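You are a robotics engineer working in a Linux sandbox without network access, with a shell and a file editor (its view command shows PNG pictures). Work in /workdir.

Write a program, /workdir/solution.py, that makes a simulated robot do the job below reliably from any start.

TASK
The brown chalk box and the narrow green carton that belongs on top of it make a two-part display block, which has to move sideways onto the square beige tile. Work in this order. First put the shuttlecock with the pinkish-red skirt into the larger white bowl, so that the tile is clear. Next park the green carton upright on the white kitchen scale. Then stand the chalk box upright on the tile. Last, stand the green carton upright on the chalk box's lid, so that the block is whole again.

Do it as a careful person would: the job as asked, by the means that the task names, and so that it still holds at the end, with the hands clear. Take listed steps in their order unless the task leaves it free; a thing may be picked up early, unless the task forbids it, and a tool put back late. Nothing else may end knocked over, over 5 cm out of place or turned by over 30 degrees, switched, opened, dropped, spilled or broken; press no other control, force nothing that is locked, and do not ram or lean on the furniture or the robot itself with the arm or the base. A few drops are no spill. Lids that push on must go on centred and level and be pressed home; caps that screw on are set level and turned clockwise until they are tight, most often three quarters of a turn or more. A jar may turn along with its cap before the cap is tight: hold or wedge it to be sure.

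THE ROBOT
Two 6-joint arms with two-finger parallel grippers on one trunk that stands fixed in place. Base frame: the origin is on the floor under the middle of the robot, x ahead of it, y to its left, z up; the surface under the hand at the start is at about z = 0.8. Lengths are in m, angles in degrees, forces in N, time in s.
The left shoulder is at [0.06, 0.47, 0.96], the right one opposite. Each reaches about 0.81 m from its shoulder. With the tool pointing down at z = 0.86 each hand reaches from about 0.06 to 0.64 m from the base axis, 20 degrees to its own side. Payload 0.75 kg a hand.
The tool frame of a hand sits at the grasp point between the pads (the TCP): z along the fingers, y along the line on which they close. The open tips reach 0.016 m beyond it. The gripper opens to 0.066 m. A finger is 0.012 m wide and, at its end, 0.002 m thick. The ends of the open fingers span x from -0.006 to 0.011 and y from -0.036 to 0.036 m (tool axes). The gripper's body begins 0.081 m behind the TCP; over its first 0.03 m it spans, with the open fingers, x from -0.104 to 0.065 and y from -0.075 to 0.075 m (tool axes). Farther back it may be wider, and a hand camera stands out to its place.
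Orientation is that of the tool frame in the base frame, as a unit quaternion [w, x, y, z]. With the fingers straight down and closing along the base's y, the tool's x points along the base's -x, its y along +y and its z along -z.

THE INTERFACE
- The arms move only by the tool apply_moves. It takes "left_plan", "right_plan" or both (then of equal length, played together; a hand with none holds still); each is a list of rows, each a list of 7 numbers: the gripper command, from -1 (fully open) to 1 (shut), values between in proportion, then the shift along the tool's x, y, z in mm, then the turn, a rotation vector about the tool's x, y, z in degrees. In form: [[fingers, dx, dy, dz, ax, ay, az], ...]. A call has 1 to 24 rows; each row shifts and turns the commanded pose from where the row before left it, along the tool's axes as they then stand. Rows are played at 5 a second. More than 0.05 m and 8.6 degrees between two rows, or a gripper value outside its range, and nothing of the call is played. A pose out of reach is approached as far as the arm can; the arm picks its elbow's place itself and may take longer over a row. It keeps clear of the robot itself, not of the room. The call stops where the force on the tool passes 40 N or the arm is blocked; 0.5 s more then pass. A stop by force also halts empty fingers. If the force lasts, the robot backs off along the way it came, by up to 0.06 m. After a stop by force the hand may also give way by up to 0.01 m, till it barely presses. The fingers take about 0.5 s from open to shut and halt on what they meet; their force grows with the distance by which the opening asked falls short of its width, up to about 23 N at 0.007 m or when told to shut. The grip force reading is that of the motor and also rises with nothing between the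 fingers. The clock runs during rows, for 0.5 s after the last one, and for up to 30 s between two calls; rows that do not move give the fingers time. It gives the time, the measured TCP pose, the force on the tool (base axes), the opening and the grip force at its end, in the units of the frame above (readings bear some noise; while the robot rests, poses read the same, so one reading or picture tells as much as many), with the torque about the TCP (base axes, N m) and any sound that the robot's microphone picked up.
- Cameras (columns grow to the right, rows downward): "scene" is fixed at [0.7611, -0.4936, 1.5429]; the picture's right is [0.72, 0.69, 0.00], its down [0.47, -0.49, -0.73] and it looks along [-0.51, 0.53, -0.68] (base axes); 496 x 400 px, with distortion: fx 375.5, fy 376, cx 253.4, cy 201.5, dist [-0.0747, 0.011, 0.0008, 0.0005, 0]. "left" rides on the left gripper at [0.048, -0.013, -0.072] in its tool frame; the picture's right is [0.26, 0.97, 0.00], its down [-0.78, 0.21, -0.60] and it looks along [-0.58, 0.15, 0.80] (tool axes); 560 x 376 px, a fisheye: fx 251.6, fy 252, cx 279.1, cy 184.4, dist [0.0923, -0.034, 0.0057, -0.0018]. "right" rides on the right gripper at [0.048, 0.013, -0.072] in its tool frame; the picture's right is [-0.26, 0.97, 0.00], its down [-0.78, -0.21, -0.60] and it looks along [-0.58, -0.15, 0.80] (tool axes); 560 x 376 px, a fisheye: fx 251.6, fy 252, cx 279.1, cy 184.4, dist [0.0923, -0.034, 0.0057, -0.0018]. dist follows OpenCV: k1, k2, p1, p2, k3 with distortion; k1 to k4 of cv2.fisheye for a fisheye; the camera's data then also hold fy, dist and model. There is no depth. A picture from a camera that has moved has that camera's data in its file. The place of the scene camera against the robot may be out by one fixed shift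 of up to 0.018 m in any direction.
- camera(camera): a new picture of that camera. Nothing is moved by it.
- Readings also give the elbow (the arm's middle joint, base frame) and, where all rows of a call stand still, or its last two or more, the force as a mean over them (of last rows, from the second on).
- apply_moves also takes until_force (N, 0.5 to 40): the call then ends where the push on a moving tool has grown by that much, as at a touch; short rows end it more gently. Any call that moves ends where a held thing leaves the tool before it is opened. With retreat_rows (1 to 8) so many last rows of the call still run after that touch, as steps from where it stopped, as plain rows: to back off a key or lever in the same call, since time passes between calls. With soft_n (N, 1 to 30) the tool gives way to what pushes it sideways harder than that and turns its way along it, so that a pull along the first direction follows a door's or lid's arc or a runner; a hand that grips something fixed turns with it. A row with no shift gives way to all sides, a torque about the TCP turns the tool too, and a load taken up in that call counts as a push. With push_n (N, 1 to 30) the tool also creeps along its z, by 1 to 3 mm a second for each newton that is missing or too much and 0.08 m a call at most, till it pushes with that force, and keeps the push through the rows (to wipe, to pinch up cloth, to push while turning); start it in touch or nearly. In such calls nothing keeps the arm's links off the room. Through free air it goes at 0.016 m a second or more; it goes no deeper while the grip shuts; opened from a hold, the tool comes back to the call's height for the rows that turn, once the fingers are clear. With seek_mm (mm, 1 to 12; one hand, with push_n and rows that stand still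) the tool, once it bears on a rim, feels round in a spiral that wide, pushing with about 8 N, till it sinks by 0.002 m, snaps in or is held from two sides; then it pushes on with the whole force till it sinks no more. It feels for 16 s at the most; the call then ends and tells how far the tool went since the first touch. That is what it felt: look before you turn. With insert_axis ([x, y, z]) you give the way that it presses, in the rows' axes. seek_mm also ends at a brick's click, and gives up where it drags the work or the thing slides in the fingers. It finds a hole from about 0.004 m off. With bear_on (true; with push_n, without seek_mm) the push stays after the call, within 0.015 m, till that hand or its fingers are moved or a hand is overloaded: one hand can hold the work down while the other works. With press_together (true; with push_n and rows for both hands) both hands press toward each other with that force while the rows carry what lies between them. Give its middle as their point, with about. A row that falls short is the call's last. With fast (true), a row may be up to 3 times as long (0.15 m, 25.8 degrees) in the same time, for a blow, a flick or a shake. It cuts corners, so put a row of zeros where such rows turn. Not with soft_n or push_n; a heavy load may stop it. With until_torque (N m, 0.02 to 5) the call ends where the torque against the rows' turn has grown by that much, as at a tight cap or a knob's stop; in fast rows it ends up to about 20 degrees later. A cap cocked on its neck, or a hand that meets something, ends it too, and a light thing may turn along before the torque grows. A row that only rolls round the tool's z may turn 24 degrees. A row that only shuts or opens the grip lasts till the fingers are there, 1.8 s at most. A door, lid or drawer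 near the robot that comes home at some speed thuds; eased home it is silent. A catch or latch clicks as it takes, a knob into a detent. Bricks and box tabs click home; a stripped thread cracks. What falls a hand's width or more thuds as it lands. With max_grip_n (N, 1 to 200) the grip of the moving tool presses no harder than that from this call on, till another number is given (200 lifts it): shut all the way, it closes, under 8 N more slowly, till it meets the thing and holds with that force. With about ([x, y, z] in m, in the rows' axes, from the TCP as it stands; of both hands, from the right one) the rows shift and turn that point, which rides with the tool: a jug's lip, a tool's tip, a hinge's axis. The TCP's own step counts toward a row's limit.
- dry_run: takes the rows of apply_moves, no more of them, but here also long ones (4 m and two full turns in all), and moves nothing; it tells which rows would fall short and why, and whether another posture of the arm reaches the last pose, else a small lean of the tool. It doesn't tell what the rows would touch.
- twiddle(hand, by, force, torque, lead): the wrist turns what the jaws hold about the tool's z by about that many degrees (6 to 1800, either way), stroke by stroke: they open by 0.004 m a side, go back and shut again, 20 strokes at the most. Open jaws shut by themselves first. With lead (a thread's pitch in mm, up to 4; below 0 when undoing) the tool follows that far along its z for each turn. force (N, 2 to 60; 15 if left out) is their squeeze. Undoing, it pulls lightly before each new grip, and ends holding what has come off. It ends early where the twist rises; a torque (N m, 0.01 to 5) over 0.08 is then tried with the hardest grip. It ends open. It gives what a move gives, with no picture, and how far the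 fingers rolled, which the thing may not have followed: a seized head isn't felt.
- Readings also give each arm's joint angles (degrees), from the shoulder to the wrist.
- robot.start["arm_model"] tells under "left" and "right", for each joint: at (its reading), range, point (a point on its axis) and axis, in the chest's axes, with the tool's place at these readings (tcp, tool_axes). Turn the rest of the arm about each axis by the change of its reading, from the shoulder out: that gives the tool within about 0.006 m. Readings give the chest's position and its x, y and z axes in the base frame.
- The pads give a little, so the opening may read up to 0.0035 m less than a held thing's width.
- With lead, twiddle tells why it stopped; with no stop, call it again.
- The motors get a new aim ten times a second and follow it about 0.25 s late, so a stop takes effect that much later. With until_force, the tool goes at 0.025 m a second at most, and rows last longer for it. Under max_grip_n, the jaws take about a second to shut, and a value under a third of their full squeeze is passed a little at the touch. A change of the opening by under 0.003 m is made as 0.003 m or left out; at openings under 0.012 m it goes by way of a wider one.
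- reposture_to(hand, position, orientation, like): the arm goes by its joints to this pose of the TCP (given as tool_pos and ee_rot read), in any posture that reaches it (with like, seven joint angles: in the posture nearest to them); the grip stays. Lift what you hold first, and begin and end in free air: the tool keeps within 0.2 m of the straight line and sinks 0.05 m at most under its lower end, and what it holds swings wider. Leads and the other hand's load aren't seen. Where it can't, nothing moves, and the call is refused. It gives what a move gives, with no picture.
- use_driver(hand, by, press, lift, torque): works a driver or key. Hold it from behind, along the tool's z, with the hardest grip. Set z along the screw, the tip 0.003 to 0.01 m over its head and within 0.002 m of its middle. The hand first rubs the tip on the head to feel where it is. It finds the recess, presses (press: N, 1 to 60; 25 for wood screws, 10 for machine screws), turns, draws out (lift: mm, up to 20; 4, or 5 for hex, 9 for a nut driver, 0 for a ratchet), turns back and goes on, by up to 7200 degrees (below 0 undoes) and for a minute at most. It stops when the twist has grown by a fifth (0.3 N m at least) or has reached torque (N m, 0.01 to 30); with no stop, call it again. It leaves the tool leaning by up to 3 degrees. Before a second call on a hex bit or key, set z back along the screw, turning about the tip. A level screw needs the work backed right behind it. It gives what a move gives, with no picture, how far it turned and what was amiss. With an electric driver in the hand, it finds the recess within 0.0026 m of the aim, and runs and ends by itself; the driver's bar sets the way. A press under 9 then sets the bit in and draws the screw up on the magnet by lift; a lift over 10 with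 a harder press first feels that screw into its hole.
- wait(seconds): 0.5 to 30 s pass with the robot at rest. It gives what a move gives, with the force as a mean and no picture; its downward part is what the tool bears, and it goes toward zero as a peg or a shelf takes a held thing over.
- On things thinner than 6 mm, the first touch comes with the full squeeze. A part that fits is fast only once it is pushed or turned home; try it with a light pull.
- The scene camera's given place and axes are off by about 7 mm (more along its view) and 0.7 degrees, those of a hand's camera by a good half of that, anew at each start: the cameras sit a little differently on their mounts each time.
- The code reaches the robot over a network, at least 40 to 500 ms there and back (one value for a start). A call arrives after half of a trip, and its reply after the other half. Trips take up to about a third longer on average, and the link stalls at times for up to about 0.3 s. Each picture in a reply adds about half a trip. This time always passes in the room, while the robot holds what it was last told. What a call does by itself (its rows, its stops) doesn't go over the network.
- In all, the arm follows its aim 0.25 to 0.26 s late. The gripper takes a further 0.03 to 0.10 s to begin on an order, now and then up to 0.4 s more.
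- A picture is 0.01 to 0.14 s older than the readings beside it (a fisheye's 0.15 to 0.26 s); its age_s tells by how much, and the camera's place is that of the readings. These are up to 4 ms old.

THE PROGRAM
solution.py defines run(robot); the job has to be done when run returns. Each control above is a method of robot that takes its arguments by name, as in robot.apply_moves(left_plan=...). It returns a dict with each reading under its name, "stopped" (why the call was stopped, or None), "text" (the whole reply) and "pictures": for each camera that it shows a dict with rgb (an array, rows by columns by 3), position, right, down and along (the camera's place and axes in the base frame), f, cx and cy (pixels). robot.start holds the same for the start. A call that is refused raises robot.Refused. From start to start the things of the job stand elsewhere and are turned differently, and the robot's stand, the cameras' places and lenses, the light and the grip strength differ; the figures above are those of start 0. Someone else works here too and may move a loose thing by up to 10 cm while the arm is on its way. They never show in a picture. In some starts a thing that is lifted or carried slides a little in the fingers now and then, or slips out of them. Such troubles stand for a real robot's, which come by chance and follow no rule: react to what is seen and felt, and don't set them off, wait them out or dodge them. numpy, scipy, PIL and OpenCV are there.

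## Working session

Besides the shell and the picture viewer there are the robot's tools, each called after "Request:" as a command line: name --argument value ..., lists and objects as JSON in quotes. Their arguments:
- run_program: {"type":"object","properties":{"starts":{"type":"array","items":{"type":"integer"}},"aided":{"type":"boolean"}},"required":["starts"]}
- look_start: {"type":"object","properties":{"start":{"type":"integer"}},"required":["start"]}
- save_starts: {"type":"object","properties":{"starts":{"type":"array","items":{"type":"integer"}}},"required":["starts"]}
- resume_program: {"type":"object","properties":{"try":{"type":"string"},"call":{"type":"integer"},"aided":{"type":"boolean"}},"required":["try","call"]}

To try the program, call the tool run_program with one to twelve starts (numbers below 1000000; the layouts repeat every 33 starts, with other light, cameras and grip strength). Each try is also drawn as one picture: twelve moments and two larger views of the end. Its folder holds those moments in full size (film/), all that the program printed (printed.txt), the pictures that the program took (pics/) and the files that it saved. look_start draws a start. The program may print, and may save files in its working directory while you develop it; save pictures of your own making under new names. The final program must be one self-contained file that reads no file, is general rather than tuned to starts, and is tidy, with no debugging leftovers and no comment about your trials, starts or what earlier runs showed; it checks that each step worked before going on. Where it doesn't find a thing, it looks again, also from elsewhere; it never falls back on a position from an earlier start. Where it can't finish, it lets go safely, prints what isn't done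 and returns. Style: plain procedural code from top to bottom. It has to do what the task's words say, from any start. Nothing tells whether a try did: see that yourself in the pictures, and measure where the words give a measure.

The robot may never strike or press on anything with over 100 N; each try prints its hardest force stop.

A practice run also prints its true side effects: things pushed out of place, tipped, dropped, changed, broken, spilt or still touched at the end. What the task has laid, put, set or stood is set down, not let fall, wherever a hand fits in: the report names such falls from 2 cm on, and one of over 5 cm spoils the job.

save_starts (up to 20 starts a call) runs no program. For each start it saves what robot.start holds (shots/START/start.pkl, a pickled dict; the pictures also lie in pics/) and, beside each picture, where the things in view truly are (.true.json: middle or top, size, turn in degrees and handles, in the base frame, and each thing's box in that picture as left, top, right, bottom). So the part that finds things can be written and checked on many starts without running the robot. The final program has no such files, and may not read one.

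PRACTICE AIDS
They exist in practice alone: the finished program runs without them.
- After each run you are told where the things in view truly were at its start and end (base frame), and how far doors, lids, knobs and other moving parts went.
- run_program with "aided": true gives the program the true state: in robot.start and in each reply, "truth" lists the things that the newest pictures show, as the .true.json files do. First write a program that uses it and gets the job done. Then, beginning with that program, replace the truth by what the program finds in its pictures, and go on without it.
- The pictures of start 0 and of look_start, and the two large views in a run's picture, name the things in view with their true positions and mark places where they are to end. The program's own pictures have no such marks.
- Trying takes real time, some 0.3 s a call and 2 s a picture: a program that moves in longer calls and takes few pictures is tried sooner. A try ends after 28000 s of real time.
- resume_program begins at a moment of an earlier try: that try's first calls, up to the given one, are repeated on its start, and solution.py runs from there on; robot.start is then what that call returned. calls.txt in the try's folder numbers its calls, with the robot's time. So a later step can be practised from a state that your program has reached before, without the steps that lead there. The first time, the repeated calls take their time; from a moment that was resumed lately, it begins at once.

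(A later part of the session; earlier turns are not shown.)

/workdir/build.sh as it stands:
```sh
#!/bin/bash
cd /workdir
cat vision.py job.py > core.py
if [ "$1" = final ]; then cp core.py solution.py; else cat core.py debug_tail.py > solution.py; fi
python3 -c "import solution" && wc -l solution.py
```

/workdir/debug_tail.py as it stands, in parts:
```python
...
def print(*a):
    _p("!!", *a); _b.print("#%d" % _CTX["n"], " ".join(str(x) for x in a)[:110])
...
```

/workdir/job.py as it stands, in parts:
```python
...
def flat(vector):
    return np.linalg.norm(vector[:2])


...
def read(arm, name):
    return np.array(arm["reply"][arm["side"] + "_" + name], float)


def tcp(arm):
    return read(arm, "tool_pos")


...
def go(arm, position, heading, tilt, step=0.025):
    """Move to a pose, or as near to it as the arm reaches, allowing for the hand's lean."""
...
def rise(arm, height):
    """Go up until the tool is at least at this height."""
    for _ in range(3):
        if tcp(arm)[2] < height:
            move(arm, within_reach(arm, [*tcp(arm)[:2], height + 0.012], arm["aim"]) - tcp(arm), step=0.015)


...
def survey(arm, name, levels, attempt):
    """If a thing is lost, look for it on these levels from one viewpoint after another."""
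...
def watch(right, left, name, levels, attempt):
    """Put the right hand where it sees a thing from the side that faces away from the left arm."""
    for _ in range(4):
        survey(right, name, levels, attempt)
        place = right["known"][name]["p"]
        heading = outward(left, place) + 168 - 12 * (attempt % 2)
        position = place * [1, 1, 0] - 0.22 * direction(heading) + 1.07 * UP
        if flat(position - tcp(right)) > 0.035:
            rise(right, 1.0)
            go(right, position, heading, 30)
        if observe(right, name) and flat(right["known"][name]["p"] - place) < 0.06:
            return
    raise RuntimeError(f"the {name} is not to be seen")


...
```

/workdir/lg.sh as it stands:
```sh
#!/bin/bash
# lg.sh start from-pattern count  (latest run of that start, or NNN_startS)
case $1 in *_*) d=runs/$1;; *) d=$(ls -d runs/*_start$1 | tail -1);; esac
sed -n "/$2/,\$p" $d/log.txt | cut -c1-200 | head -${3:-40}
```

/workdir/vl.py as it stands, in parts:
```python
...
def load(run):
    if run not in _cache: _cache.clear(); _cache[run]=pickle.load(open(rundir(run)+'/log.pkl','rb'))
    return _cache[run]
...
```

Request:
run_program --starts '[3,5,6,7,8,9]' --aided true

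```text
start 3: the program ran to its end; ended at 164 s after 119 calls; force stops 0; side effects: none; picture: runs/008_start3/film.png
truly, at the start (base frame, m): pink shuttlecock middle [0.311, -0.062, 0.831], turned -84.0 degrees; mixing bowl middle [0.363, -0.219, 0.834], turned -7.0 degrees; gel carton middle [0.327, 0.165, 0.986], turned -12.0 degrees; kitchen scale pan top [0.368, 0.35, 0.818], turned -90.0 degrees; chalk box middle [0.327, 0.165, 0.858], turned -12.0 degrees; swatch tile middle [0.35, -0.03, 0.806], turned -90.0 degrees; chalk box lid middle [0.327, 0.165, 0.918], turned to -0.0 degrees (shut 0.0, open 170.0); gel carton lid middle [0.327, 0.165, 1.055], turned to -0.0 degrees (shut 0.0, open 170.0); kitchen scale tare button middle [0.264, 0.295, 0.819], slid to -0.0 (shut 0.0, open 0.002); kitchen scale middle [0.35, 0.35, 0.809], turned -90.0 degrees
truly, at the end (base frame, m): pink shuttlecock middle [0.364, -0.218, 0.838], turned -116.0 degrees; mixing bowl middle [0.363, -0.219, 0.834], turned -7.0 degrees; gel carton middle [0.345, -0.04, 0.998], turned -63.0 degrees; kitchen scale pan top [0.368, 0.35, 0.818], turned -90.0 degrees; chalk box middle [0.345, -0.035, 0.87], turned -63.0 degrees; swatch tile middle [0.35, -0.03, 0.806], turned -90.0 degrees; chalk box lid middle [0.345, -0.036, 0.93], turned to -0.0 degrees (shut 0.0, open 170.0); gel carton lid middle [0.345, -0.04, 1.067], turned to -0.0 degrees (shut 0.0, open 170.0); kitchen scale tare button middle [0.264, 0.295, 0.819], slid to -0.0 (shut 0.0, open 0.002); blue shuttlecock middle [0.655, -0.368, 0.821], turned 25.0 degrees; kitchen scale middle [0.35, 0.35, 0.809], turned -90.0 degrees; face mask sachet middle [0.712, -0.065, 0.804]; face mask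 sachet middle [0.748, -0.14, 0.807]; face mask sachet middle [0.75, -0.14, 0.802]
truly, parts that move: chalk box lid turns from 0 (shut) to 170 (open) degrees: -0 at the start, -0 to -0 on the way, -0 at the end; gel carton lid turns from 0 (shut) to 170 (open) degrees: -0 at the start, -0 to -0 on the way, -0 at the end; kitchen scale tare button slides from 0 (shut) to 2 (open) mm: -0 at the start, -0 to -0 on the way, -0 at the end
#119 Done.

start 5: the program ran to its end; ended at 209 s after 129 calls; force stops 0; side effects: none; picture: runs/008_start5/film.png
truly, at the start (base frame, m): pink shuttlecock middle [0.361, -0.012, 0.831], turned -84.0 degrees; mixing bowl middle [0.464, -0.2, 0.834], turned -87.0 degrees; gel carton middle [0.381, 0.195, 0.986], turned 42.0 degrees; kitchen scale pan top [0.418, 0.4, 0.818], turned -90.0 degrees; chalk box middle [0.381, 0.195, 0.858], turned 42.0 degrees; swatch tile middle [0.4, 0.02, 0.806], turned -90.0 degrees; chalk box lid middle [0.381, 0.195, 0.918], turned to -0.0 degrees (shut 0.0, open 170.0); gel carton lid middle [0.381, 0.195, 1.055], turned to -0.0 degrees (shut 0.0, open 170.0); kitchen scale tare button middle [0.314, 0.345, 0.819], slid to -0.0 (shut 0.0, open 0.002); lid middle [0.355, -0.52, 0.848], turned -90.0 degrees; kitchen scale middle [0.4, 0.4, 0.809], turned -90.0 degrees; aloe gel jar middle [0.355, -0.52, 0.825], turned -90.0 degrees; makeup brush middle [0.37, -0.68, 0.816], turned -70.0 degrees
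truly, at the end (base frame, m): pink shuttlecock middle [0.464, -0.204, 0.838], turned -116.0 degrees; mixing bowl middle [0.463, -0.201, 0.834], turned -87.0 degrees; gel carton middle [0.397, 0.016, 0.998], turned -60.0 degrees; kitchen scale pan top [0.418, 0.4, 0.818], turned -90.0 degrees; chalk box middle [0.396, 0.014, 0.87], turned 123.0 degrees; swatch tile middle [0.4, 0.02, 0.806], turned -90.0 degrees; chalk box lid middle [0.396, 0.014, 0.93], turned to -0.0 degrees (shut 0.0, open 170.0); gel carton lid middle [0.396, 0.015, 1.067], turned to -0.0 degrees (shut 0.0, open 170.0); blue shuttlecock middle [0.705, -0.318, 0.821], turned 25.0 degrees; kitchen scale middle [0.4, 0.4, 0.809], turned -90.0 degrees; lid middle [0.355, -0.52, 0.848], turned -90.0 degrees; face mask sachet middle [0.798, -0.09, 0.807]; face mask sachet middle [0.762, -0.015, 0.804]; face mask sachet middle [0.8, -0.09, 0.802]; aloe gel jar middle [0.355, -0.52, 0.825], turned -90.0 degrees
truly, parts that move: chalk box lid turns from 0 (shut) to 170 (open) degrees: -0 at the start, -0 to -0 on the way, -0 at the end; gel carton lid turns from 0 (shut) to 170 (open) degrees: -0 at the start, -0 to -0 on the way, -0 at the end; kitchen scale tare button slides from 0 (shut) to 2 (open) mm: -0 at the start, -0 to -0 on the way, -0 at the end
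#71 stand box on tile: the box is not seen in the hand
#77 stand box on tile: the box is not seen in the hand
#129 Done.

start 6: the program ran to its end; ended at 204 s after 125 calls; force stops 0; side effects: none; picture: runs/008_start6/film.png
truly, at the start (base frame, m): pink shuttlecock middle [0.311, -0.012, 0.831], turned -84.0 degrees; mixing bowl middle [0.442, -0.197, 0.834], turned -4.0 degrees; gel carton middle [0.453, 0.16, 0.986], turned -94.0 degrees; kitchen scale pan top [0.368, 0.4, 0.818], turned -90.0 degrees; chalk box middle [0.453, 0.16, 0.858], turned -94.0 degrees; swatch tile middle [0.35, 0.02, 0.806], turned -90.0 degrees; chalk box lid middle [0.453, 0.16, 0.918], turned to -0.0 degrees (shut 0.0, open 170.0); gel carton lid middle [0.452, 0.16, 1.055], turned to -0.0 degrees (shut 0.0, open 170.0); kitchen scale tare button middle [0.264, 0.345, 0.819], slid to -0.0 (shut 0.0, open 0.002); kitchen scale middle [0.35, 0.4, 0.809], turned -90.0 degrees
truly, at the end (base frame, m): pink shuttlecock middle [0.445, -0.194, 0.838], turned -116.0 degrees; mixing bowl middle [0.442, -0.197, 0.834], turned -4.0 degrees; gel carton middle [0.343, 0.008, 0.998], turned 121.0 degrees; kitchen scale pan top [0.368, 0.4, 0.818], turned -90.0 degrees; chalk box middle [0.347, 0.017, 0.87], turned -58.0 degrees; swatch tile middle [0.35, 0.02, 0.806], turned -90.0 degrees; chalk box lid middle [0.347, 0.016, 0.93], turned to -0.0 degrees (shut 0.0, open 170.0); gel carton lid middle [0.344, 0.009, 1.067], turned to -0.0 degrees (shut 0.0, open 170.0); blue shuttlecock middle [0.655, -0.318, 0.821], turned 25.0 degrees; kitchen scale tare button middle [0.264, 0.345, 0.819], slid to -0.0 (shut 0.0, open 0.002); kitchen scale middle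 [0.35, 0.4, 0.809], turned -90.0 degrees; face mask sachet middle [0.712, -0.015, 0.804]; face mask sachet middle [0.748, -0.09, 0.807]; face mask sachet middle [0.75, -0.09, 0.802]; lid middle [0.305, -0.52, 0.848], turned -90.0 degrees; aloe gel jar middle [0.305, -0.52, 0.825], turned -90.0 degrees
truly, parts that move: chalk box lid turns from 0 (shut) to 170 (open) degrees: -0 at the start, -0 to -0 on the way, -0 at the end; gel carton lid turns from 0 (shut) to 170 (open) degrees: -0 at the start, -0 to -0 on the way, -0 at the end; kitchen scale tare button slides from 0 (shut) to 2 (open) mm: -0 at the start, -0 to -0 on the way, -0 at the end
#125 Done.

start 7: the program ran to its end; ended at 172 s after 106 calls; force stops 0; side effects: none; picture: runs/008_start7/film.png
truly, at the start (base frame, m): pink shuttlecock middle [0.311, -0.062, 0.831], turned -84.0 degrees; mixing bowl middle [0.41, -0.227, 0.834], turned -51.0 degrees; gel carton middle [0.406, 0.117, 0.986], turned 151.0 degrees; kitchen scale pan top [0.368, 0.35, 0.818], turned -90.0 degrees; chalk box middle [0.406, 0.117, 0.858], turned 151.0 degrees; swatch tile middle [0.35, -0.03, 0.806], turned -90.0 degrees; chalk box lid middle [0.406, 0.117, 0.918], turned to -0.0 degrees (shut 0.0, open 170.0); gel carton lid middle [0.406, 0.117, 1.055], turned to -0.0 degrees (shut 0.0, open 170.0); kitchen scale tare button middle [0.264, 0.295, 0.819], slid to -0.0 (shut 0.0, open 0.002); kitchen scale middle [0.35, 0.35, 0.809], turned -90.0 degrees
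truly, at the end (base frame, m): pink shuttlecock middle [0.415, -0.225, 0.838], turned -108.0 degrees; mixing bowl middle [0.41, -0.227, 0.834], turned -51.0 degrees; gel carton middle [0.373, 0.348, 0.886], turned 115.0 degrees; kitchen scale pan top [0.368, 0.35, 0.818], turned -90.0 degrees; chalk box middle [0.413, 0.115, 0.858], turned 151.0 degrees; swatch tile middle [0.35, -0.03, 0.806], turned -90.0 degrees; chalk box lid middle [0.413, 0.115, 0.918], turned to -0.0 degrees (shut 0.0, open 170.0); gel carton lid middle [0.374, 0.348, 0.955], turned to -0.0 degrees (shut 0.0, open 170.0); blue shuttlecock middle [0.654, -0.368, 0.821], turned 25.0 degrees; kitchen scale middle [0.35, 0.35, 0.809], turned -90.0 degrees; lid middle [0.305, -0.57, 0.848], turned -90.0 degrees; aloe gel jar middle [0.305, -0.57, 0.825], turned -90.0 degrees; face mask sachet middle [0.712, -0.065, 0.804]; face mask sachet middle [0.748, -0.14, 0.807]; face mask sachet middle [0.75, -0.14, 0.802]
truly, parts that move: chalk box lid turns from 0 (shut) to 170 (open) degrees: -0 at the start, -0 to -0 on the way, -0 at the end; gel carton lid turns from 0 (shut) to 170 (open) degrees: -0 at the start, -0 to -0 on the way, -0 at the end; kitchen scale tare button slides from 0 (shut) to 2 (open) mm: -0 at the start, -0 to -0 on the way, -0 at the end
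#71 stand box on tile: the box is not seen in the hand
#77 stand box on tile: the box is not seen in the hand
#84 stand box on tile: the box is not seen in the hand
#91 stand box on tile: the box is not seen in the hand
#106 Not done: stand box on tile, stand carton on box

start 8: the program ran to its end; ended at 190 s after 122 calls; force stops 0; side effects: none; picture: runs/008_start8/film.png
truly, at the start (base frame, m): pink shuttlecock middle [0.311, -0.012, 0.831], turned -84.0 degrees; mixing bowl middle [0.366, -0.265, 0.834], turned 121.0 degrees; gel carton middle [0.472, 0.223, 0.986], turned 117.0 degrees; kitchen scale pan top [0.368, 0.4, 0.818], turned -90.0 degrees; chalk box middle [0.472, 0.223, 0.858], turned 117.0 degrees; swatch tile middle [0.35, 0.02, 0.806], turned -90.0 degrees; chalk box lid middle [0.472, 0.223, 0.918], turned to -0.0 degrees (shut 0.0, open 170.0); gel carton lid middle [0.472, 0.223, 1.055], turned to -0.0 degrees (shut 0.0, open 170.0); kitchen scale tare button middle [0.264, 0.345, 0.819], slid to -0.0 (shut 0.0, open 0.002); kitchen scale middle [0.35, 0.4, 0.809], turned -90.0 degrees
truly, at the end (base frame, m): pink shuttlecock middle [0.371, -0.263, 0.838], turned -109.0 degrees; mixing bowl middle [0.366, -0.265, 0.834], turned 121.0 degrees; gel carton middle [0.348, 0.015, 0.998], turned 116.0 degrees; kitchen scale pan top [0.368, 0.4, 0.818], turned -90.0 degrees; chalk box middle [0.349, 0.021, 0.87], turned 121.0 degrees; swatch tile middle [0.35, 0.02, 0.806], turned -90.0 degrees; chalk box lid middle [0.35, 0.021, 0.93], turned to -0.0 degrees (shut 0.0, open 170.0); gel carton lid middle [0.348, 0.016, 1.067], turned to -0.0 degrees (shut 0.0, open 170.0); blue shuttlecock middle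 [0.654, -0.318, 0.821], turned 25.0 degrees; kitchen scale tare button middle [0.264, 0.345, 0.819], slid to -0.0 (shut 0.0, open 0.002); kitchen scale middle [0.35, 0.4, 0.809], turned -90.0 degrees; face mask sachet middle [0.748, -0.09, 0.807]; face mask sachet middle [0.712, -0.015, 0.804]; face mask sachet middle [0.75, -0.09, 0.802]; lid middle [0.305, -0.52, 0.848], turned -90.0 degrees; aloe gel jar middle [0.305, -0.52, 0.825], turned -90.0 degrees
truly, parts that move: chalk box lid turns from 0 (shut) to 170 (open) degrees: -0 at the start, -0 to -0 on the way, -0 at the end; gel carton lid turns from 0 (shut) to 170 (open) degrees: -0 at the start, -0 to -0 on the way, -0 at the end; kitchen scale tare button slides from 0 (shut) to 2 (open) mm: -0 at the start, -0 to -0 on the way, -0 at the end
#122 Done.

start 9: the program ran to its end; ended at 197 s after 122 calls; force stops 0; side effects: none; picture: runs/008_start9/film.png
truly, at the start (base frame, m): pink shuttlecock middle [0.311, -0.112, 0.831], turned -84.0 degrees; mixing bowl middle [0.403, -0.26, 0.834], turned 171.0 degrees; gel carton middle [0.367, 0.096, 0.986], turned 112.0 degrees; kitchen scale pan top [0.368, 0.3, 0.818], turned -90.0 degrees; chalk box middle [0.367, 0.096, 0.858], turned 112.0 degrees; swatch tile middle [0.35, -0.08, 0.806], turned -90.0 degrees; chalk box lid middle [0.367, 0.096, 0.918], turned to -0.0 degrees (shut 0.0, open 170.0); gel carton lid middle [0.367, 0.096, 1.055], turned to -0.0 degrees (shut 0.0, open 170.0); kitchen scale tare button middle [0.264, 0.245, 0.819], slid to -0.0 (shut 0.0, open 0.002); kitchen scale middle [0.35, 0.3, 0.809], turned -90.0 degrees
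truly, at the end (base frame, m): pink shuttlecock middle [0.408, -0.261, 0.838], turned -107.0 degrees; mixing bowl middle [0.403, -0.26, 0.834], turned 171.0 degrees; gel carton middle [0.348, -0.096, 0.998], turned 121.0 degrees; kitchen scale pan top [0.368, 0.3, 0.818], turned -90.0 degrees; chalk box middle [0.344, -0.094, 0.87], turned 118.0 degrees; swatch tile middle [0.35, -0.08, 0.806], turned -90.0 degrees; chalk box lid middle [0.345, -0.094, 0.93], turned to -0.0 degrees (shut 0.0, open 170.0); gel carton lid middle [0.348, -0.096, 1.067], turned to -0.0 degrees (shut 0.0, open 170.0); kitchen scale tare button middle [0.264, 0.245, 0.819], slid to -0.0 (shut 0.0, open 0.002); kitchen scale middle [0.35, 0.3, 0.809], turned -90.0 degrees; blue shuttlecock middle [0.654, -0.418, 0.821], turned 25.0 degrees; lid middle [0.305, -0.62, 0.848], turned -90.0 degrees; aloe gel jar middle [0.305, -0.62, 0.825], turned -90.0 degrees
truly, parts that move: chalk box lid turns from 0 (shut) to 170 (open) degrees: -0 at the start, -0 to -0 on the way, -0 at the end; gel carton lid turns from 0 (shut) to 170 (open) degrees: -0 at the start, -0 to -0 on the way, -0 at the end; kitchen scale tare button slides from 0 (shut) to 2 (open) mm: -0 at the start, -0 to -0 on the way, -0 at the end
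#122 Done.
```

```bash
cd /workdir; python3 st.py 008 | cut -c1-140; ./lg.sh 7 "#69 " 5; python3 - <<'E'
import pickle
for s in (5,7):
    L=pickle.load(open(f'/workdir/runs/008_start{s}/log.pkl','rb')); print(s,[i for i,e in enumerate(L) if e['guess'].get('held')])
E
```

```text
bowl 24 true m [1.2, 1.22, 1.29] false [] least 0.85
box 52 true m [0.77, 1.03, 1.19] false [] least 0.7
     008_start5:8 r0.24 l    box err [-5 -8  0] 9 lean [ 2.8 -2.8] e0.56 f0.54 sh1.00 m0.77
box* 18 true m [0.1, 0.1, 1.03] false [] least 0.7
     008_start5:21 r0.06 r    box err [-4  3 11] 2 lean [4.  3.4] e0.00 f0.00 sh0.00 m0.10
     008_start5:23 r0.06 r    box err [-2  1  8] 2 lean [4.1 2.9] e0.00 f0.00 sh0.00 m0.10
     008_start7:21 r0.06 r    box err [-5 -4  3] -1 lean [-0.3 -3.2] e0.00 f0.00 sh0.00 m0.10
     008_start7:23 r0.06 r    box err [-4 -5  2] -1 lean [-0.3 -2.3] e0.00 f0.00 sh0.00 m0.10
     008_start7:25 r0.06 r    box err [-4 -5  8] -2 lean [-0.3 -2.6] e0.00 f0.00 sh0.00 m0.10
     008_start7:27 r0.06 r    box err [-4 -5 10] -1 lean [-0.2 -2.6] e0.00 f0.00 sh0.00 m0.10
carton 44 true m [0.83, 0.97, 1.24] false [] least 0.7
carton* 10 true m [1.21, 1.22, 1.27] false [] least 0.7
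scale 24 true m [1.12, 1.17, 1.22] false [] least 0.7
shuttlecock 18 true m [1.03, 1.03, 1.07] false [] least 0.75
tile 24 true m [0.97, 1.18, 1.26] false [0.65] least 0.97
     008_start6:17 r0.24 r   tile err [ 4  9 -3] -1 lean [0.9 0.6] e0.75 f0.96 sh1.00 m0.97
 mv l #69 [0 0 30] -> [401 113 943] F [0 0 -15] g57.9 J [92 -11 53 24]  {box [401 121 909] 150/2}
 mv l #70 [-104 -51 16] -> [299 60 968] F [10 -16 -6] g57.9 J [95 -3 53 2]  {box [302 68 934] 121/1}
FIND 21 r r0.06 lean [-0.3 -3.2] box [297 64 877] 120/2 e0.00 f0.00 sh0.00 m0.10 err [-5 -4 3] -1 REJECTED
!! stand box on tile: the box is not seen in the hand
 mv l #72 [0 0 144] -> [300 60 1120] F [-7 11 -16] g57.9 J [69 -3 81 0]  {box [301 67 1086] 120/1}
5 [21, 23, 25, 27, 34, 36]
7 [21, 23, 25, 27]
```

```bash
cd /workdir && ./lg.sh 7 "#4[0-9] " 40 | grep -E " r " | head -8; python3 vl.py 3 0.7 7:21 5:21 6:17;  ./lg.sh 6 "FIND 16" 8;  ./lg.sh 9 "FIND 2[12]" 22
```

```text
FIND 16 r r0.12 lean [-0.3 -3.2] tile [351 -32 796] 90/0 e0.95 f0.97 sh0.70 m1.17 err [1 -2 -4] 0 
FIND 21 r r0.06 lean [-0.3 -3.2] box [297 64 877] 120/2 e0.00 f0.00 sh0.00 m0.10 err [-5 -4 3] -1 REJECTED
FIND 22 r r0.12 lean [-0.3 -2.3] tile [348 -33 797] 90/0 e0.95 f0.96 sh0.70 m1.27 err [-2 -3 -3] -0 
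7 21 r    box err [-5 -4  3] -1 lean [-0.3 -3.2] e0.00 f0.00 sh0.00 m0.10
5 21 r    box err [-4  3 11] 2 lean [4.  3.4] e0.00 f0.00 sh0.00 m0.10
6 17 r   tile err [ 4  9 -3] -1 lean [0.9 0.6] e0.75 f0.96 sh1.00 m0.97
FIND 16 r r0.12 lean [-0.5  0.9] tile [398 20 798] 1/0 e0.43 f0.97 sh0.96 m0.65 err [48 0 -2] 1 REJECTED
 mv r #57 [0 0 111] -> [426 -202 1088] F [-6 -5 -9] g65.9 J [69 -4 89 18] 
 mv r #58 [-226 22 82] -> [200 -178 1170] F [1 0 -8] g65.9 J [80 -13 102 53] 
FIND 17 r r0.24 lean [0.9 0.6] tile [354 29 797] -1/0 e0.75 f0.96 sh1.00 m0.97 err [4 9 -3] -1 
 mv r #60 [235 3 -99] -> [433 -177 1081] F [-16 -7 -8] g65.9 J [64 29 93 -83] 
FIND 18 r r0.12 lean [-0.7 -0. ] tile [345 23 796] 90/0 e0.90 f0.87 sh1.00 m1.22 err [-5 3 -4] -0 
 mv l #62 [132 -236 -7] -> [452 242 1017] F [-13 5 -4] g65.9 J [85 20 75 -78] 
FIND 19 l r0.12 lean [1.9 1.5] box [455 160 802] 86/0 e1.00 f0.87 sh1.00 m1.32 err [2 0 2] -0 
FIND 21 r r0.06 lean [2.4 1.8] box [288 32 880] 114/2 e0.75 f0.88 sh1.00 m1.07 err [-8 6 0] -4 
FIND 22 r r0.12 lean [2.3 1.8] tile [339 -77 795] 2/0 e0.93 f0.93 sh1.00 m1.25 err [-11 3 -5] 2 
 mv l #76 [50 -108 -32] -> [343 -86 943] F [-10 22 -8] g58.0 J [64 -1 49 1]  {box [347 -82 908] 118/1}
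FIND 23 r r0.03 lean [2.3 1.8] box [343 -69 842] 116/2 e0.66 f0.87 sh1.00 m0.98 err [-4 13 -6] -2 
FIND 24 r r0.12 lean [2.4 1.8] tile [338 -75 795] 2/0 e0.90 f0.93 sh0.50 m1.22 err [-12 5 -5] 2 
 mv l #78 [-5 -6 -26] -> [339 -93 921] F [2 -2 2] g58.0 J [64 -2 46 2]  {box [344 -90 887] 118/1}
 mv l #79 [0 0 -4] -> [339 -93 916] F [1 -2 3] g58.0 J [65 -2 46 2]  {box [344 -90 882] 118/1}
 mv l #80 [0 0 -4] -> [338 -93 911] F [2 -3 1] g58.0 J [66 -2 45 2]  {box [342 -89 876] 118/1}
 mv l #81 [0 0 -4] -> [338 -93 908] F [2 -1 2] g58.0 J [66 -2 44 2]  {box [342 -90 873] 118/1}
 mv l #82 [0 0 -4] -> [338 -94 906] F [1 -1 4] g58.0 J [66 -2 43 2] 
 mv l #83 [0 0 -4] -> [339 -95 905] F [1 -1 5] g58.0 J [66 -2 43 2] 
 mv l #84 [0 0 -4] -> [339 -96 905] F [2 0 7] g58.0 J [66 -2 42 2] 
 mv l #85 [0 0 -4] -> [340 -96 905] F [5 -9 12] g58.0 J [67 -2 42 3] 
 mv l #86 [0 0 3] -> [340 -97 905] F [2 -2 5] g58.0 J [67 -2 42 3] 
 mv l #87 [0 0 0] -> [340 -96 905] F [-4 8 -2] g66.0 J [67 -2 42 3] 
 mv l #88 [-47 88 0] -> [292 -6 884] F [8 -15 -5] g66.0 J [98 -4 29 4] 
 mv l #89 [0 0 228] -> [292 -7 1115] F [-1 4 -8] g66.0 J [66 -2 69 2] 
 mv l #90 [-74 153 0] -> [217 142 1122] F [4 -11 6] g66.0 J [103 -2 64 3] 
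FIND 25 r r0.12 lean [1.6 1.9] box [334 -94 807] 120/0 e0.82 f0.81 sh1.00 m1.14 err [-10 -1 -5] 2 
FIND 26 r r0.12 lean [0.8 2. ] box [333 -97 804] 120/0 e0.82 f0.82 sh1.00 m1.14 err [-11 -4 -8] 2 
 mv l #93 [131 251 -96] -> [341 395 1031] F [-10 -5 -5] g66.0 J [127 50 77 -106] 
FIND 27 l r0.12 lean [-0.   2.4] carton [376 300 818] 106/0 e1.00 f0.84 sh0.83 m1.32 err [2 5 0] 1 
```

View /workdir/v/a.png

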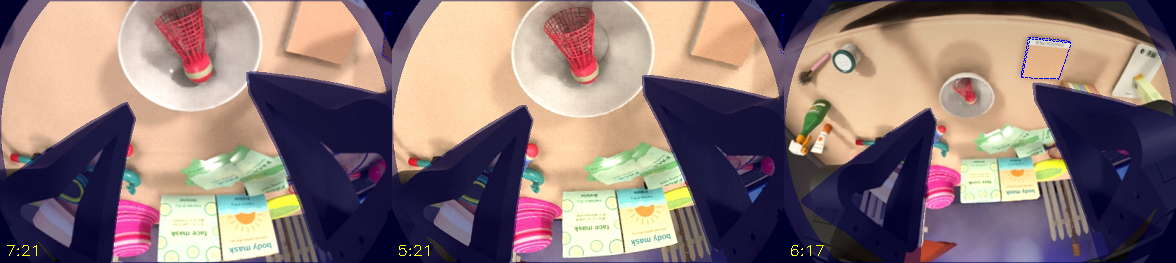

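```bash
cd /workdir && python3 - <<'E'
s=open('job.py').read()
s=s.replace('''    for _ in range(4):
        survey(right, name, levels, attempt)
''','''    for index in range(4):
        survey(right, name, levels, attempt + index // 2)
''')
s=s.replace('''        if flat(position - tcp(right)) > 0.035:
            rise(right, 1.0)
            go(right, position, heading, 30)
''','''        rise(right, 1.0)
        go(right, position, heading, 30)
''')
s=s.replace("flat(right[\"known\"][name][\"p\"] - place) < 0.06:","flat(right[\"known\"][name][\"p\"] - place) < 0.04:")
open('job.py','w').write(s)
E
./build.sh
```

```text
917 solution.py
```

Request:
run_program --starts '[10,11,12,14,15,18]' --aided true

```text
start 10: the program ran to its end; ended at 311 s after 270 calls; force stops 0; side effects: none; picture: runs/009_start10/film.png
truly, at the start (base frame, m): pink shuttlecock middle [0.311, -0.062, 0.831], turned -84.0 degrees; mixing bowl middle [0.409, -0.202, 0.834], turned -87.0 degrees; gel carton middle [0.445, 0.126, 0.986], turned -85.0 degrees; kitchen scale pan top [0.368, 0.35, 0.818], turned -90.0 degrees; chalk box middle [0.445, 0.126, 0.858], turned -85.0 degrees; swatch tile middle [0.35, -0.03, 0.806], turned -90.0 degrees; chalk box lid middle [0.445, 0.126, 0.918], turned to -0.0 degrees (shut 0.0, open 170.0); gel carton lid middle [0.445, 0.126, 1.055], turned to -0.0 degrees (shut 0.0, open 170.0); kitchen scale tare button middle [0.264, 0.295, 0.819], slid to -0.0 (shut 0.0, open 0.002); kitchen scale middle [0.35, 0.35, 0.809], turned -90.0 degrees
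truly, at the end (base frame, m): pink shuttlecock middle [0.413, -0.2, 0.838], turned -103.0 degrees; mixing bowl middle [0.409, -0.202, 0.834], turned -87.0 degrees; gel carton middle [0.338, 0.005, 0.998], turned -64.0 degrees; kitchen scale pan top [0.368, 0.35, 0.818], turned -90.0 degrees; chalk box middle [0.344, -0.028, 0.87], turned -64.0 degrees; swatch tile middle [0.35, -0.03, 0.806], turned -90.0 degrees; chalk box lid middle [0.344, -0.028, 0.93], turned to -0.0 degrees (shut 0.0, open 170.0); gel carton lid middle [0.338, 0.004, 1.067], turned to -0.0 degrees (shut 0.0, open 170.0); lid middle [0.305, -0.57, 0.848], turned -90.0 degrees; kitchen scale middle [0.35, 0.35, 0.809], turned -90.0 degrees; blue shuttlecock middle [0.654, -0.368, 0.821], turned 25.0 degrees; aloe gel jar middle [0.305, -0.57, 0.825], turned -90.0 degrees
truly, parts that move: chalk box lid turns from 0 (shut) to 170 (open) degrees: -0 at the start, -0 to -0 on the way, -0 at the end; gel carton lid turns from 0 (shut) to 170 (open) degrees: -0 at the start, -0 to -0 on the way, -0 at the end; kitchen scale tare button slides from 0 (shut) to 2 (open) mm: -0 at the start, -0 to -0 on the way, -0 at the end
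#133 stand carton on box: the carton does not stand on the box
#177 stand carton on box: the hand does not settle over the carton
#222 stand carton on box: the hand does not settle over the carton
#267 stand carton on box: the hand does not settle over the carton
#270 Not done: stand carton on box

start 11: the program ran to its end; ended at 191 s after 127 calls; force stops 0; side effects: none; picture: runs/009_start11/film.png
truly, at the start (base frame, m): pink shuttlecock middle [0.311, -0.062, 0.831], turned -84.0 degrees; mixing bowl middle [0.41, -0.302, 0.834], turned -35.0 degrees; gel carton middle [0.482, 0.19, 0.986], turned -155.0 degrees; kitchen scale pan top [0.368, 0.35, 0.818], turned -90.0 degrees; chalk box middle [0.482, 0.19, 0.858], turned -155.0 degrees; swatch tile middle [0.35, -0.03, 0.806], turned -90.0 degrees; chalk box lid middle [0.482, 0.19, 0.918], turned to -0.0 degrees (shut 0.0, open 170.0); gel carton lid middle [0.482, 0.19, 1.055], turned to -0.0 degrees (shut 0.0, open 170.0); kitchen scale tare button middle [0.264, 0.295, 0.819], slid to -0.0 (shut 0.0, open 0.002); kitchen scale middle [0.35, 0.35, 0.809], turned -90.0 degrees
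truly, at the end (base frame, m): pink shuttlecock middle [0.413, -0.298, 0.838], turned -99.0 degrees; mixing bowl middle [0.41, -0.302, 0.834], turned -35.0 degrees; gel carton middle [0.351, -0.036, 0.998], turned 121.0 degrees; kitchen scale pan top [0.368, 0.35, 0.818], turned -90.0 degrees; chalk box middle [0.349, -0.034, 0.87], turned 120.0 degrees; swatch tile middle [0.35, -0.03, 0.806], turned -90.0 degrees; chalk box lid middle [0.349, -0.034, 0.93], turned to -0.0 degrees (shut 0.0, open 170.0); gel carton lid middle [0.351, -0.035, 1.067], turned to -0.0 degrees (shut 0.0, open 170.0); kitchen scale tare button middle [0.264, 0.295, 0.819], slid to -0.0 (shut 0.0, open 0.002); blue shuttlecock middle [0.655, -0.368, 0.821], turned 25.0 degrees; kitchen scale middle [0.35, 0.35, 0.809], turned -90.0 degrees; lid middle [0.305, -0.57, 0.848], turned -90.0 degrees; aloe gel jar middle [0.305, -0.57, 0.825], turned -90.0 degrees; face mask sachet middle [0.748, -0.14, 0.807]; face mask sachet middle [0.712, -0.065, 0.804]; face mask sachet middle [0.75, -0.14, 0.802]
truly, parts that move: chalk box lid turns from 0 (shut) to 170 (open) degrees: -0 at the start, -0 to -0 on the way, -0 at the end; gel carton lid turns from 0 (shut) to 170 (open) degrees: -0 at the start, -0 to -0 on the way, -0 at the end; kitchen scale tare button slides from 0 (shut) to 2 (open) mm: -0 at the start, -0 to -0 on the way, -0 at the end
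#127 Done.

start 12: the program ran to its end; ended at 329 s after 203 calls; force stops 0; side effects: none; picture: runs/009_start12/film.png
truly, at the start (base frame, m): pink shuttlecock middle [0.361, -0.062, 0.831], turned -84.0 degrees; mixing bowl middle [0.446, -0.275, 0.834], turned 19.0 degrees; gel carton middle [0.497, 0.162, 0.986], turned -120.0 degrees; kitchen scale pan top [0.418, 0.35, 0.818], turned -90.0 degrees; chalk box middle [0.497, 0.162, 0.858], turned -120.0 degrees; swatch tile middle [0.4, -0.03, 0.806], turned -90.0 degrees; chalk box lid middle [0.497, 0.162, 0.918], turned to -0.0 degrees (shut 0.0, open 170.0); gel carton lid middle [0.497, 0.162, 1.055], turned to -0.0 degrees (shut 0.0, open 170.0); kitchen scale tare button middle [0.314, 0.295, 0.819], slid to -0.0 (shut 0.0, open 0.002); kitchen scale middle [0.4, 0.35, 0.809], turned -90.0 degrees
truly, at the end (base frame, m): pink shuttlecock middle [0.452, -0.273, 0.838], turned -101.0 degrees; mixing bowl middle [0.446, -0.275, 0.834], turned 19.0 degrees; gel carton middle [0.392, -0.028, 0.998], turned 113.0 degrees; kitchen scale pan top [0.418, 0.35, 0.818], turned -90.0 degrees; chalk box middle [0.395, -0.028, 0.87], turned -63.0 degrees; swatch tile middle [0.4, -0.03, 0.806], turned -90.0 degrees; chalk box lid middle [0.394, -0.029, 0.93], turned to -0.0 degrees (shut 0.0, open 170.0); gel carton lid middle [0.392, -0.027, 1.067], turned to -0.0 degrees (shut 0.0, open 170.0); kitchen scale tare button middle [0.314, 0.295, 0.819], slid to -0.0 (shut 0.0, open 0.002); kitchen scale middle [0.4, 0.35, 0.809], turned -90.0 degrees; lid middle [0.355, -0.57, 0.848], turned -90.0 degrees; aloe gel jar middle [0.355, -0.57, 0.825], turned -90.0 degrees
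truly, parts that move: chalk box lid turns from 0 (shut) to 170 (open) degrees: -0 at the start, -0 to -0 on the way, -0 at the end; gel carton lid turns from 0 (shut) to 170 (open) degrees: -0 at the start, -0 to -0 on the way, -0 at the end; kitchen scale tare button slides from 0 (shut) to 2 (open) mm: -0 at the start, -0 to -0 on the way, -0 at the end
#45 park carton on scale: the scale is not where it was
#104 stand box on tile: the box is not where it was
#164 stand carton on box: the carton is not where it was
#203 Done.

start 14: the program ran to its end; ended at 234 s after 145 calls; force stops 0; side effects: none; picture: runs/009_start14/film.png
truly, at the start (base frame, m): pink shuttlecock middle [0.311, -0.012, 0.831], turned -84.0 degrees; mixing bowl middle [0.478, -0.194, 0.834], turned -40.0 degrees; gel carton middle [0.368, 0.235, 0.986], turned 41.0 degrees; kitchen scale pan top [0.368, 0.4, 0.818], turned -90.0 degrees; chalk box middle [0.368, 0.235, 0.858], turned 41.0 degrees; swatch tile middle [0.35, 0.02, 0.806], turned -90.0 degrees; chalk box lid middle [0.368, 0.235, 0.918], turned to -0.0 degrees (shut 0.0, open 170.0); gel carton lid middle [0.368, 0.235, 1.055], turned to -0.0 degrees (shut 0.0, open 170.0); lid middle [0.305, -0.52, 0.848], turned -90.0 degrees; kitchen scale tare button middle [0.264, 0.345, 0.819], slid to -0.0 (shut 0.0, open 0.002); aloe gel jar middle [0.305, -0.52, 0.825], turned -90.0 degrees; kitchen scale middle [0.35, 0.4, 0.809], turned -90.0 degrees; water mist bottle trigger middle [0.48, -0.719, 0.98], turned to -0.0 degrees (shut 0.0, open 20.0); makeup brush middle [0.32, -0.68, 0.816], turned -70.0 degrees; water mist bottle middle [0.48, -0.75, 0.912], turned -90.0 degrees
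truly, at the end (base frame, m): pink shuttlecock middle [0.481, -0.193, 0.838], turned -99.0 degrees; mixing bowl middle [0.478, -0.194, 0.834], turned -40.0 degrees; gel carton middle [0.369, 0.398, 0.886], turned 35.0 degrees; kitchen scale pan top [0.368, 0.4, 0.818], turned -90.0 degrees; chalk box middle [0.354, 0.013, 0.87], turned -57.0 degrees; swatch tile middle [0.35, 0.02, 0.806], turned -90.0 degrees; chalk box lid middle [0.353, 0.012, 0.93], turned to -0.0 degrees (shut 0.0, open 170.0); gel carton lid middle [0.37, 0.398, 0.955], turned to -0.0 degrees (shut 0.0, open 170.0); kitchen scale tare button middle [0.264, 0.345, 0.819], slid to -0.0 (shut 0.0, open 0.002); kitchen scale middle [0.35, 0.4, 0.809], turned -90.0 degrees; blue shuttlecock middle [0.655, -0.318, 0.821], turned 25.0 degrees; lid middle [0.305, -0.52, 0.848], turned -90.0 degrees; aloe gel jar middle [0.305, -0.52, 0.825], turned -90.0 degrees
truly, parts that move: chalk box lid turns from 0 (shut) to 170 (open) degrees: -0 at the start, -0 to -0 on the way, -0 at the end; gel carton lid turns from 0 (shut) to 170 (open) degrees: -0 at the start, -0 to -0 on the way, -0 at the end; kitchen scale tare button slides from 0 (shut) to 2 (open) mm: -0 at the start, -0 to -0 on the way, -0 at the end; water mist bottle trigger turns from 0 (shut) to 20 (open) degrees: -0 at the start, -0 to -0 on the way, -0 at the end
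#98 stand carton on box: the carton is not where it was
#108 stand carton on box: the carton is not to be seen
#118 stand carton on box: the carton is not to be seen
#143 stand carton on box: the carton is not where it was
#145 Not done: stand carton on box

start 15: the program ran to its end; ended at 170 s after 119 calls; force stops 0; side effects: none; picture: runs/009_start15/film.png
truly, at the start (base frame, m): pink shuttlecock middle [0.311, -0.112, 0.831], turned -84.0 degrees; mixing bowl middle [0.331, -0.343, 0.834], turned -171.0 degrees; gel carton middle [0.374, 0.059, 0.986], turned 152.0 degrees; kitchen scale pan top [0.368, 0.3, 0.818], turned -90.0 degrees; chalk box middle [0.374, 0.059, 0.858], turned 152.0 degrees; swatch tile middle [0.35, -0.08, 0.806], turned -90.0 degrees; chalk box lid middle [0.374, 0.059, 0.918], turned to -0.0 degrees (shut 0.0, open 170.0); gel carton lid middle [0.374, 0.059, 1.055], turned to -0.0 degrees (shut 0.0, open 170.0); kitchen scale tare button middle [0.264, 0.245, 0.819], slid to -0.0 (shut 0.0, open 0.002); kitchen scale middle [0.35, 0.3, 0.809], turned -90.0 degrees
truly, at the end (base frame, m): pink shuttlecock middle [0.332, -0.345, 0.838], turned -121.0 degrees; mixing bowl middle [0.331, -0.343, 0.834], turned -171.0 degrees; gel carton middle [0.354, -0.093, 0.998], turned 115.0 degrees; kitchen scale pan top [0.368, 0.3, 0.818], turned -90.0 degrees; chalk box middle [0.35, -0.089, 0.87], turned 116.0 degrees; swatch tile middle [0.35, -0.08, 0.806], turned -90.0 degrees; chalk box lid middle [0.351, -0.089, 0.93], turned to -0.0 degrees (shut 0.0, open 170.0); gel carton lid middle [0.355, -0.092, 1.067], turned to -0.0 degrees (shut 0.0, open 170.0); kitchen scale tare button middle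 [0.264, 0.245, 0.819], slid to -0.0 (shut 0.0, open 0.002); blue shuttlecock middle [0.654, -0.418, 0.821], turned 25.0 degrees; kitchen scale middle [0.35, 0.3, 0.809], turned -90.0 degrees; face mask sachet middle [0.748, -0.19, 0.807]; face mask sachet middle [0.712, -0.115, 0.804]
truly, parts that move: chalk box lid turns from 0 (shut) to 170 (open) degrees: -0 at the start, -0 to -0 on the way, -0 at the end; gel carton lid turns from 0 (shut) to 170 (open) degrees: -0 at the start, -0 to 0.1 on the way, -0 at the end; kitchen scale tare button slides from 0 (shut) to 2 (open) mm: -0 at the start, -0 to -0 on the way, -0 at the end
#119 Done.

start 18: the program ran to its end; ended at 318 s after 183 calls; force stops 0; side effects: none; picture: runs/009_start18/film.png
truly, at the start (base frame, m): pink shuttlecock middle [0.261, -0.062, 0.831], turned -84.0 degrees; mixing bowl middle [0.287, -0.319, 0.834], turned -153.0 degrees; gel carton middle [0.36, 0.143, 0.986], turned -137.0 degrees; kitchen scale pan top [0.318, 0.35, 0.818], turned -90.0 degrees; chalk box middle [0.36, 0.143, 0.858], turned -137.0 degrees; swatch tile middle [0.3, -0.03, 0.806], turned -90.0 degrees; chalk box lid middle [0.36, 0.143, 0.918], turned to -0.0 degrees (shut 0.0, open 170.0); gel carton lid middle [0.36, 0.143, 1.055], turned to -0.0 degrees (shut 0.0, open 170.0); kitchen scale middle [0.3, 0.35, 0.809], turned -90.0 degrees; kitchen scale tare button middle [0.214, 0.295, 0.819], slid to -0.0 (shut 0.0, open 0.002)
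truly, at the end (base frame, m): pink shuttlecock middle [0.29, -0.316, 0.838], turned -109.0 degrees; mixing bowl middle [0.287, -0.319, 0.834], turned -153.0 degrees; gel carton middle [0.3, -0.037, 0.998], turned 113.0 degrees; kitchen scale pan top [0.318, 0.35, 0.818], turned -90.0 degrees; chalk box middle [0.299, -0.037, 0.87], turned -66.0 degrees; swatch tile middle [0.3, -0.03, 0.806], turned -90.0 degrees; chalk box lid middle [0.299, -0.037, 0.93], turned to -0.0 degrees (shut 0.0, open 170.0); gel carton lid middle [0.3, -0.037, 1.067], turned to -0.0 degrees (shut 0.0, open 170.0); blue shuttlecock middle [0.604, -0.368, 0.821], turned 25.0 degrees; kitchen scale middle [0.3, 0.35, 0.809], turned -90.0 degrees; lid middle [0.255, -0.57, 0.848], turned -90.0 degrees; aloe gel jar middle [0.255, -0.57, 0.825], turned -90.0 degrees
truly, parts that move: chalk box lid turns from 0 (shut) to 170 (open) degrees: -0 at the start, -0 to -0 on the way, -0 at the end; gel carton lid turns from 0 (shut) to 170 (open) degrees: -0 at the start, -0 to -0 on the way, -0 at the end; kitchen scale tare button slides from 0 (shut) to 2 (open) mm: -0 at the start, -0 to -0 on the way, -0 at the end
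#76 stand box on tile: stopped in row 1 (left hand): the held thing left the tool; the commanded pose is now the m
#116 stand box on tile: a finger keeps meeting the top of the box
#183 Done.
```

```bash
cd /workdir; python3 st.py 009 | cut -c1-120 | awk '/^ /{n++; if(n>7) next} !/^ /{n=0} {print}'; echo; ./lg.sh 10 "#11[5-9] " 40 | grep -v "\[0 0 -4\]" | cut -c1-130 | head -30
```

```text
bowl 24 true m [1.21, 1.22, 1.29] false [] least 0.85
box 103 true m [0.68, 0.99, 1.2] false [0.87, 0.85] least 0.7
     009_start12:35 r0.12 l    box err [ 2 -6  4] -59 lean [ 3.9 -4.8] e0.49 f0.47 sh0.96 m0.68
     009_start11:8 r0.24 l    box err [-51  31   1] -5 lean [2.2 4.6] e0.69 f0.40 sh1.00 m0.85
     009_start12:34 r0.12 l    box err [ -28 -129    0] 90 lean [ 2.3 -5.2] e0.65 f0.85 sh1.00 m0.87
box* 16 true m [1.0, 1.02, 1.08] false [] least 0.7
carton 127 true m [0.51, 0.7, 1.24] false [0.63, 0.6, 0.59, 0.49, 0.49, 0.47] least 0.7
     009_start12:56 r0.12 l carton err [-19  24  17] 24 lean [ 0.6 -5.6] e0.51 f0.10 sh1.00 m0.55
     009_start14:27 r0.12 l carton err [3 1 0] -1 lean [-0.5  0.5] e0.57 f0.12 sh1.00 m0.72
     009_start14:28 r0.12 l carton err [ 2  2 -1] -0 lean [-0.9  1. ] e0.52 f0.05 sh0.99 m0.64
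     009_start14:29 r0.12 l carton err [3 1 0] -1 lean [-0.6  0.5] e0.55 f0.09 sh1.00 m0.69
     009_start14:34 r0.24 l carton err [-4  2  0] 1 lean [-0.4  0.6] e0.60 f-0.01 sh1.00 m0.59
     009_start14:37 r0.24 l carton err [ 2  0 -3] -0 lean [-0.4  0.9] e0.60 f0.08 sh1.00 m0.63
     009_start14:39 r0.24 l carton err [ 13   8 -12] 0 lean [0.1 0.4] e0.60 f0.09 sh1.00 m0.64
carton* 10 true m [1.02, 1.05, 1.24] false [] least 0.7
scale 27 true m [0.65, 0.94, 1.18] false [0.5] least 0.7
     009_start12:13 r0.12 l  scale err [  1 -27   3] 6 lean [ 3.  -4.2] e0.45 f0.26 sh0.18 m0.65
shuttlecock 19 true m [1.03, 1.05, 1.09] false [] least 0.75
tile 24 true m [0.91, 1.04, 1.21] false [np.float64(0.58)] least 0.97
     009_start10:26 r0.12 r   tile err [-14  12   1] 3 lean [0.3 1.6] e0.59 f0.92 sh0.56 m0.91
     009_start10:30 r0.12 r   tile err [-14   7  -1] 4 lean [0.1 1.5] e0.63 f0.92 sh0.58 m0.95
     009_start10:32 r0.12 r   tile err [-14  14  -1] 3 lean [0.1 1.5] e0.70 f0.88 sh0.38 m1.02

 mv l #115 [-1 0 -7] -> [382 346 973] F [2 2 8] g65.9 J [126 41 54 -87] 
 mv l #116 [0 1 -7] -> [381 345 966] F [2 0 7] g65.9 J [127 42 53 -89] 
 mv l #117 [1 1 -44] -> [382 345 922] F [2 1 7] g65.9 J [131 48 46 -98] 
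 mv l #118 [0 0 0] -> [382 345 921] F [-5 -1 3] g38.2 J [131 48 46 -97] 
 mv l #119 [0 0 52] -> [378 347 960] F [-2 -1 -10] g38.2 J [126 41 54 -87]  {carton [373 343 902] -73/1}
 mv l #120 [0 0 13] -> [378 347 972] F [0 -1 -12] g38.2 J [125 40 56 -85]  {carton [373 343 914] -73/1}
 mv l #121 [0 0 105] -> [381 348 1076] F [0 -2 -10] g38.2 J [109 34 73 -72]  {carton [378 348 1017] -72/2}
 mv l #122 [-99 -285 9] -> [282 64 1094] F [-7 14 -10] g38.2 J [93 0 54 -1]  {carton [292 68 1035] -64/5}
FIND 40 r r0.06 lean [-1.1  1.9] carton [293 30 995] 113/3 e0.80 f0.63 sh1.00 m1.02 err [1 -38 30] -3 
FIND 41 r r0.12 lean [-1.1  1.7] box [334 -33 811] 118/0 e0.88 f0.83 sh1.00 m1.20 err [-11 -5 -1] 2 
 mv l #124 [42 -62 -26] -> [322 0 1069] F [-9 16 -9] g38.2 J [79 0 53 -1]  {carton [331 4 1005] -64/5}
FIND 42 r r0.03 lean [-1.2  1.7] carton [332 -38 974] 114/3 e0.75 f0.53 sh1.00 m1.06 err [1 -42 38] -2 
FIND 43 r r0.12 lean [-1.2  1.6] box [334 -34 812] 118/0 e0.84 f0.78 sh0.97 m1.16 err [-11 -6 0] 2 
 mv l #126 [3 4 -36] -> [330 2 1061] F [6 -12 22] g38.5 J [84 1 46 -1]  {carton [336 4 999] -63/2}
 mv l #128 [0 0 3] -> [330 2 1058] F [0 -1 15] g38.5 J [85 1 45 -1] 
 mv l #129 [0 0 0] -> [328 3 1040] F [1 -2 5] g65.5 J [85 1 46 -2]  {carton [338 5 998] -64/0}
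 mv l #130 [-27 51 81] -> [301 51 1100] F [1 -4 -6] g65.5 J [86 1 58 -2] 
 mv l #131 [0 0 32] -> [300 54 1137] F [-3 6 -9] g65.5 J [80 1 64 -2] 
 mv l #132 [-60 104 0] -> [241 155 1145] F [5 -11 8] g65.5 J [102 1 64 -2] 
FIND 44 r r0.12 lean [-1.   0.9] carton [329 1 929] 120/0 e0.91 f0.79 sh1.00 m1.13 err [-9 -4 -1] 4 
!! stand carton on box: the carton does not stand on the box
 mv l #134 [0 0 0] -> [240 156 1144] F [4 -11 6] g65.5 J [102 1 64 -2] 
 mv l #135 [0 0 32] -> [238 161 1176] F [-4 8 -12] g65.5 J [96 1 69 -2] 
 mv r #136 [-47 -15 -1] -> [357 -252 1064] F [14 4 5] g65.9 J [102 31 77 -79] 
FIND 45 r r0.12 lean [-0.   0.5] box [337 -26 811] 119/0 e0.77 f0.72 sh1.00 m1.09 err [-7 2 -1] 3 
 mv l #138 [112 -33 -40] -> [352 128 1139] F [-22 13 -13] g65.5 J [45 53 118 -98] 
FIND 46 l r0.12 lean [ 4.2 -1.4] carton [342 5 939] 120/0 e0.90 f0.82 sh0.98 m1.22 err [4 0 9] 4 
 mv l #140 [-23 -38 -13] -> [331 90 1130] F [4 -2 8] g65.5 J [46 54 114 -97] 
FIND 47 l r0.12 lean [ 4.1 -2. ] carton [341 4 941] 120/0 e0.91 f0.80 sh0.81 m1.23 err [3 -1 11] 4 
 mv l #142 [-10 -28 -19] -> [321 61 1111] F [0 3 4] g65.5 J [47 54 110 -97] 
```

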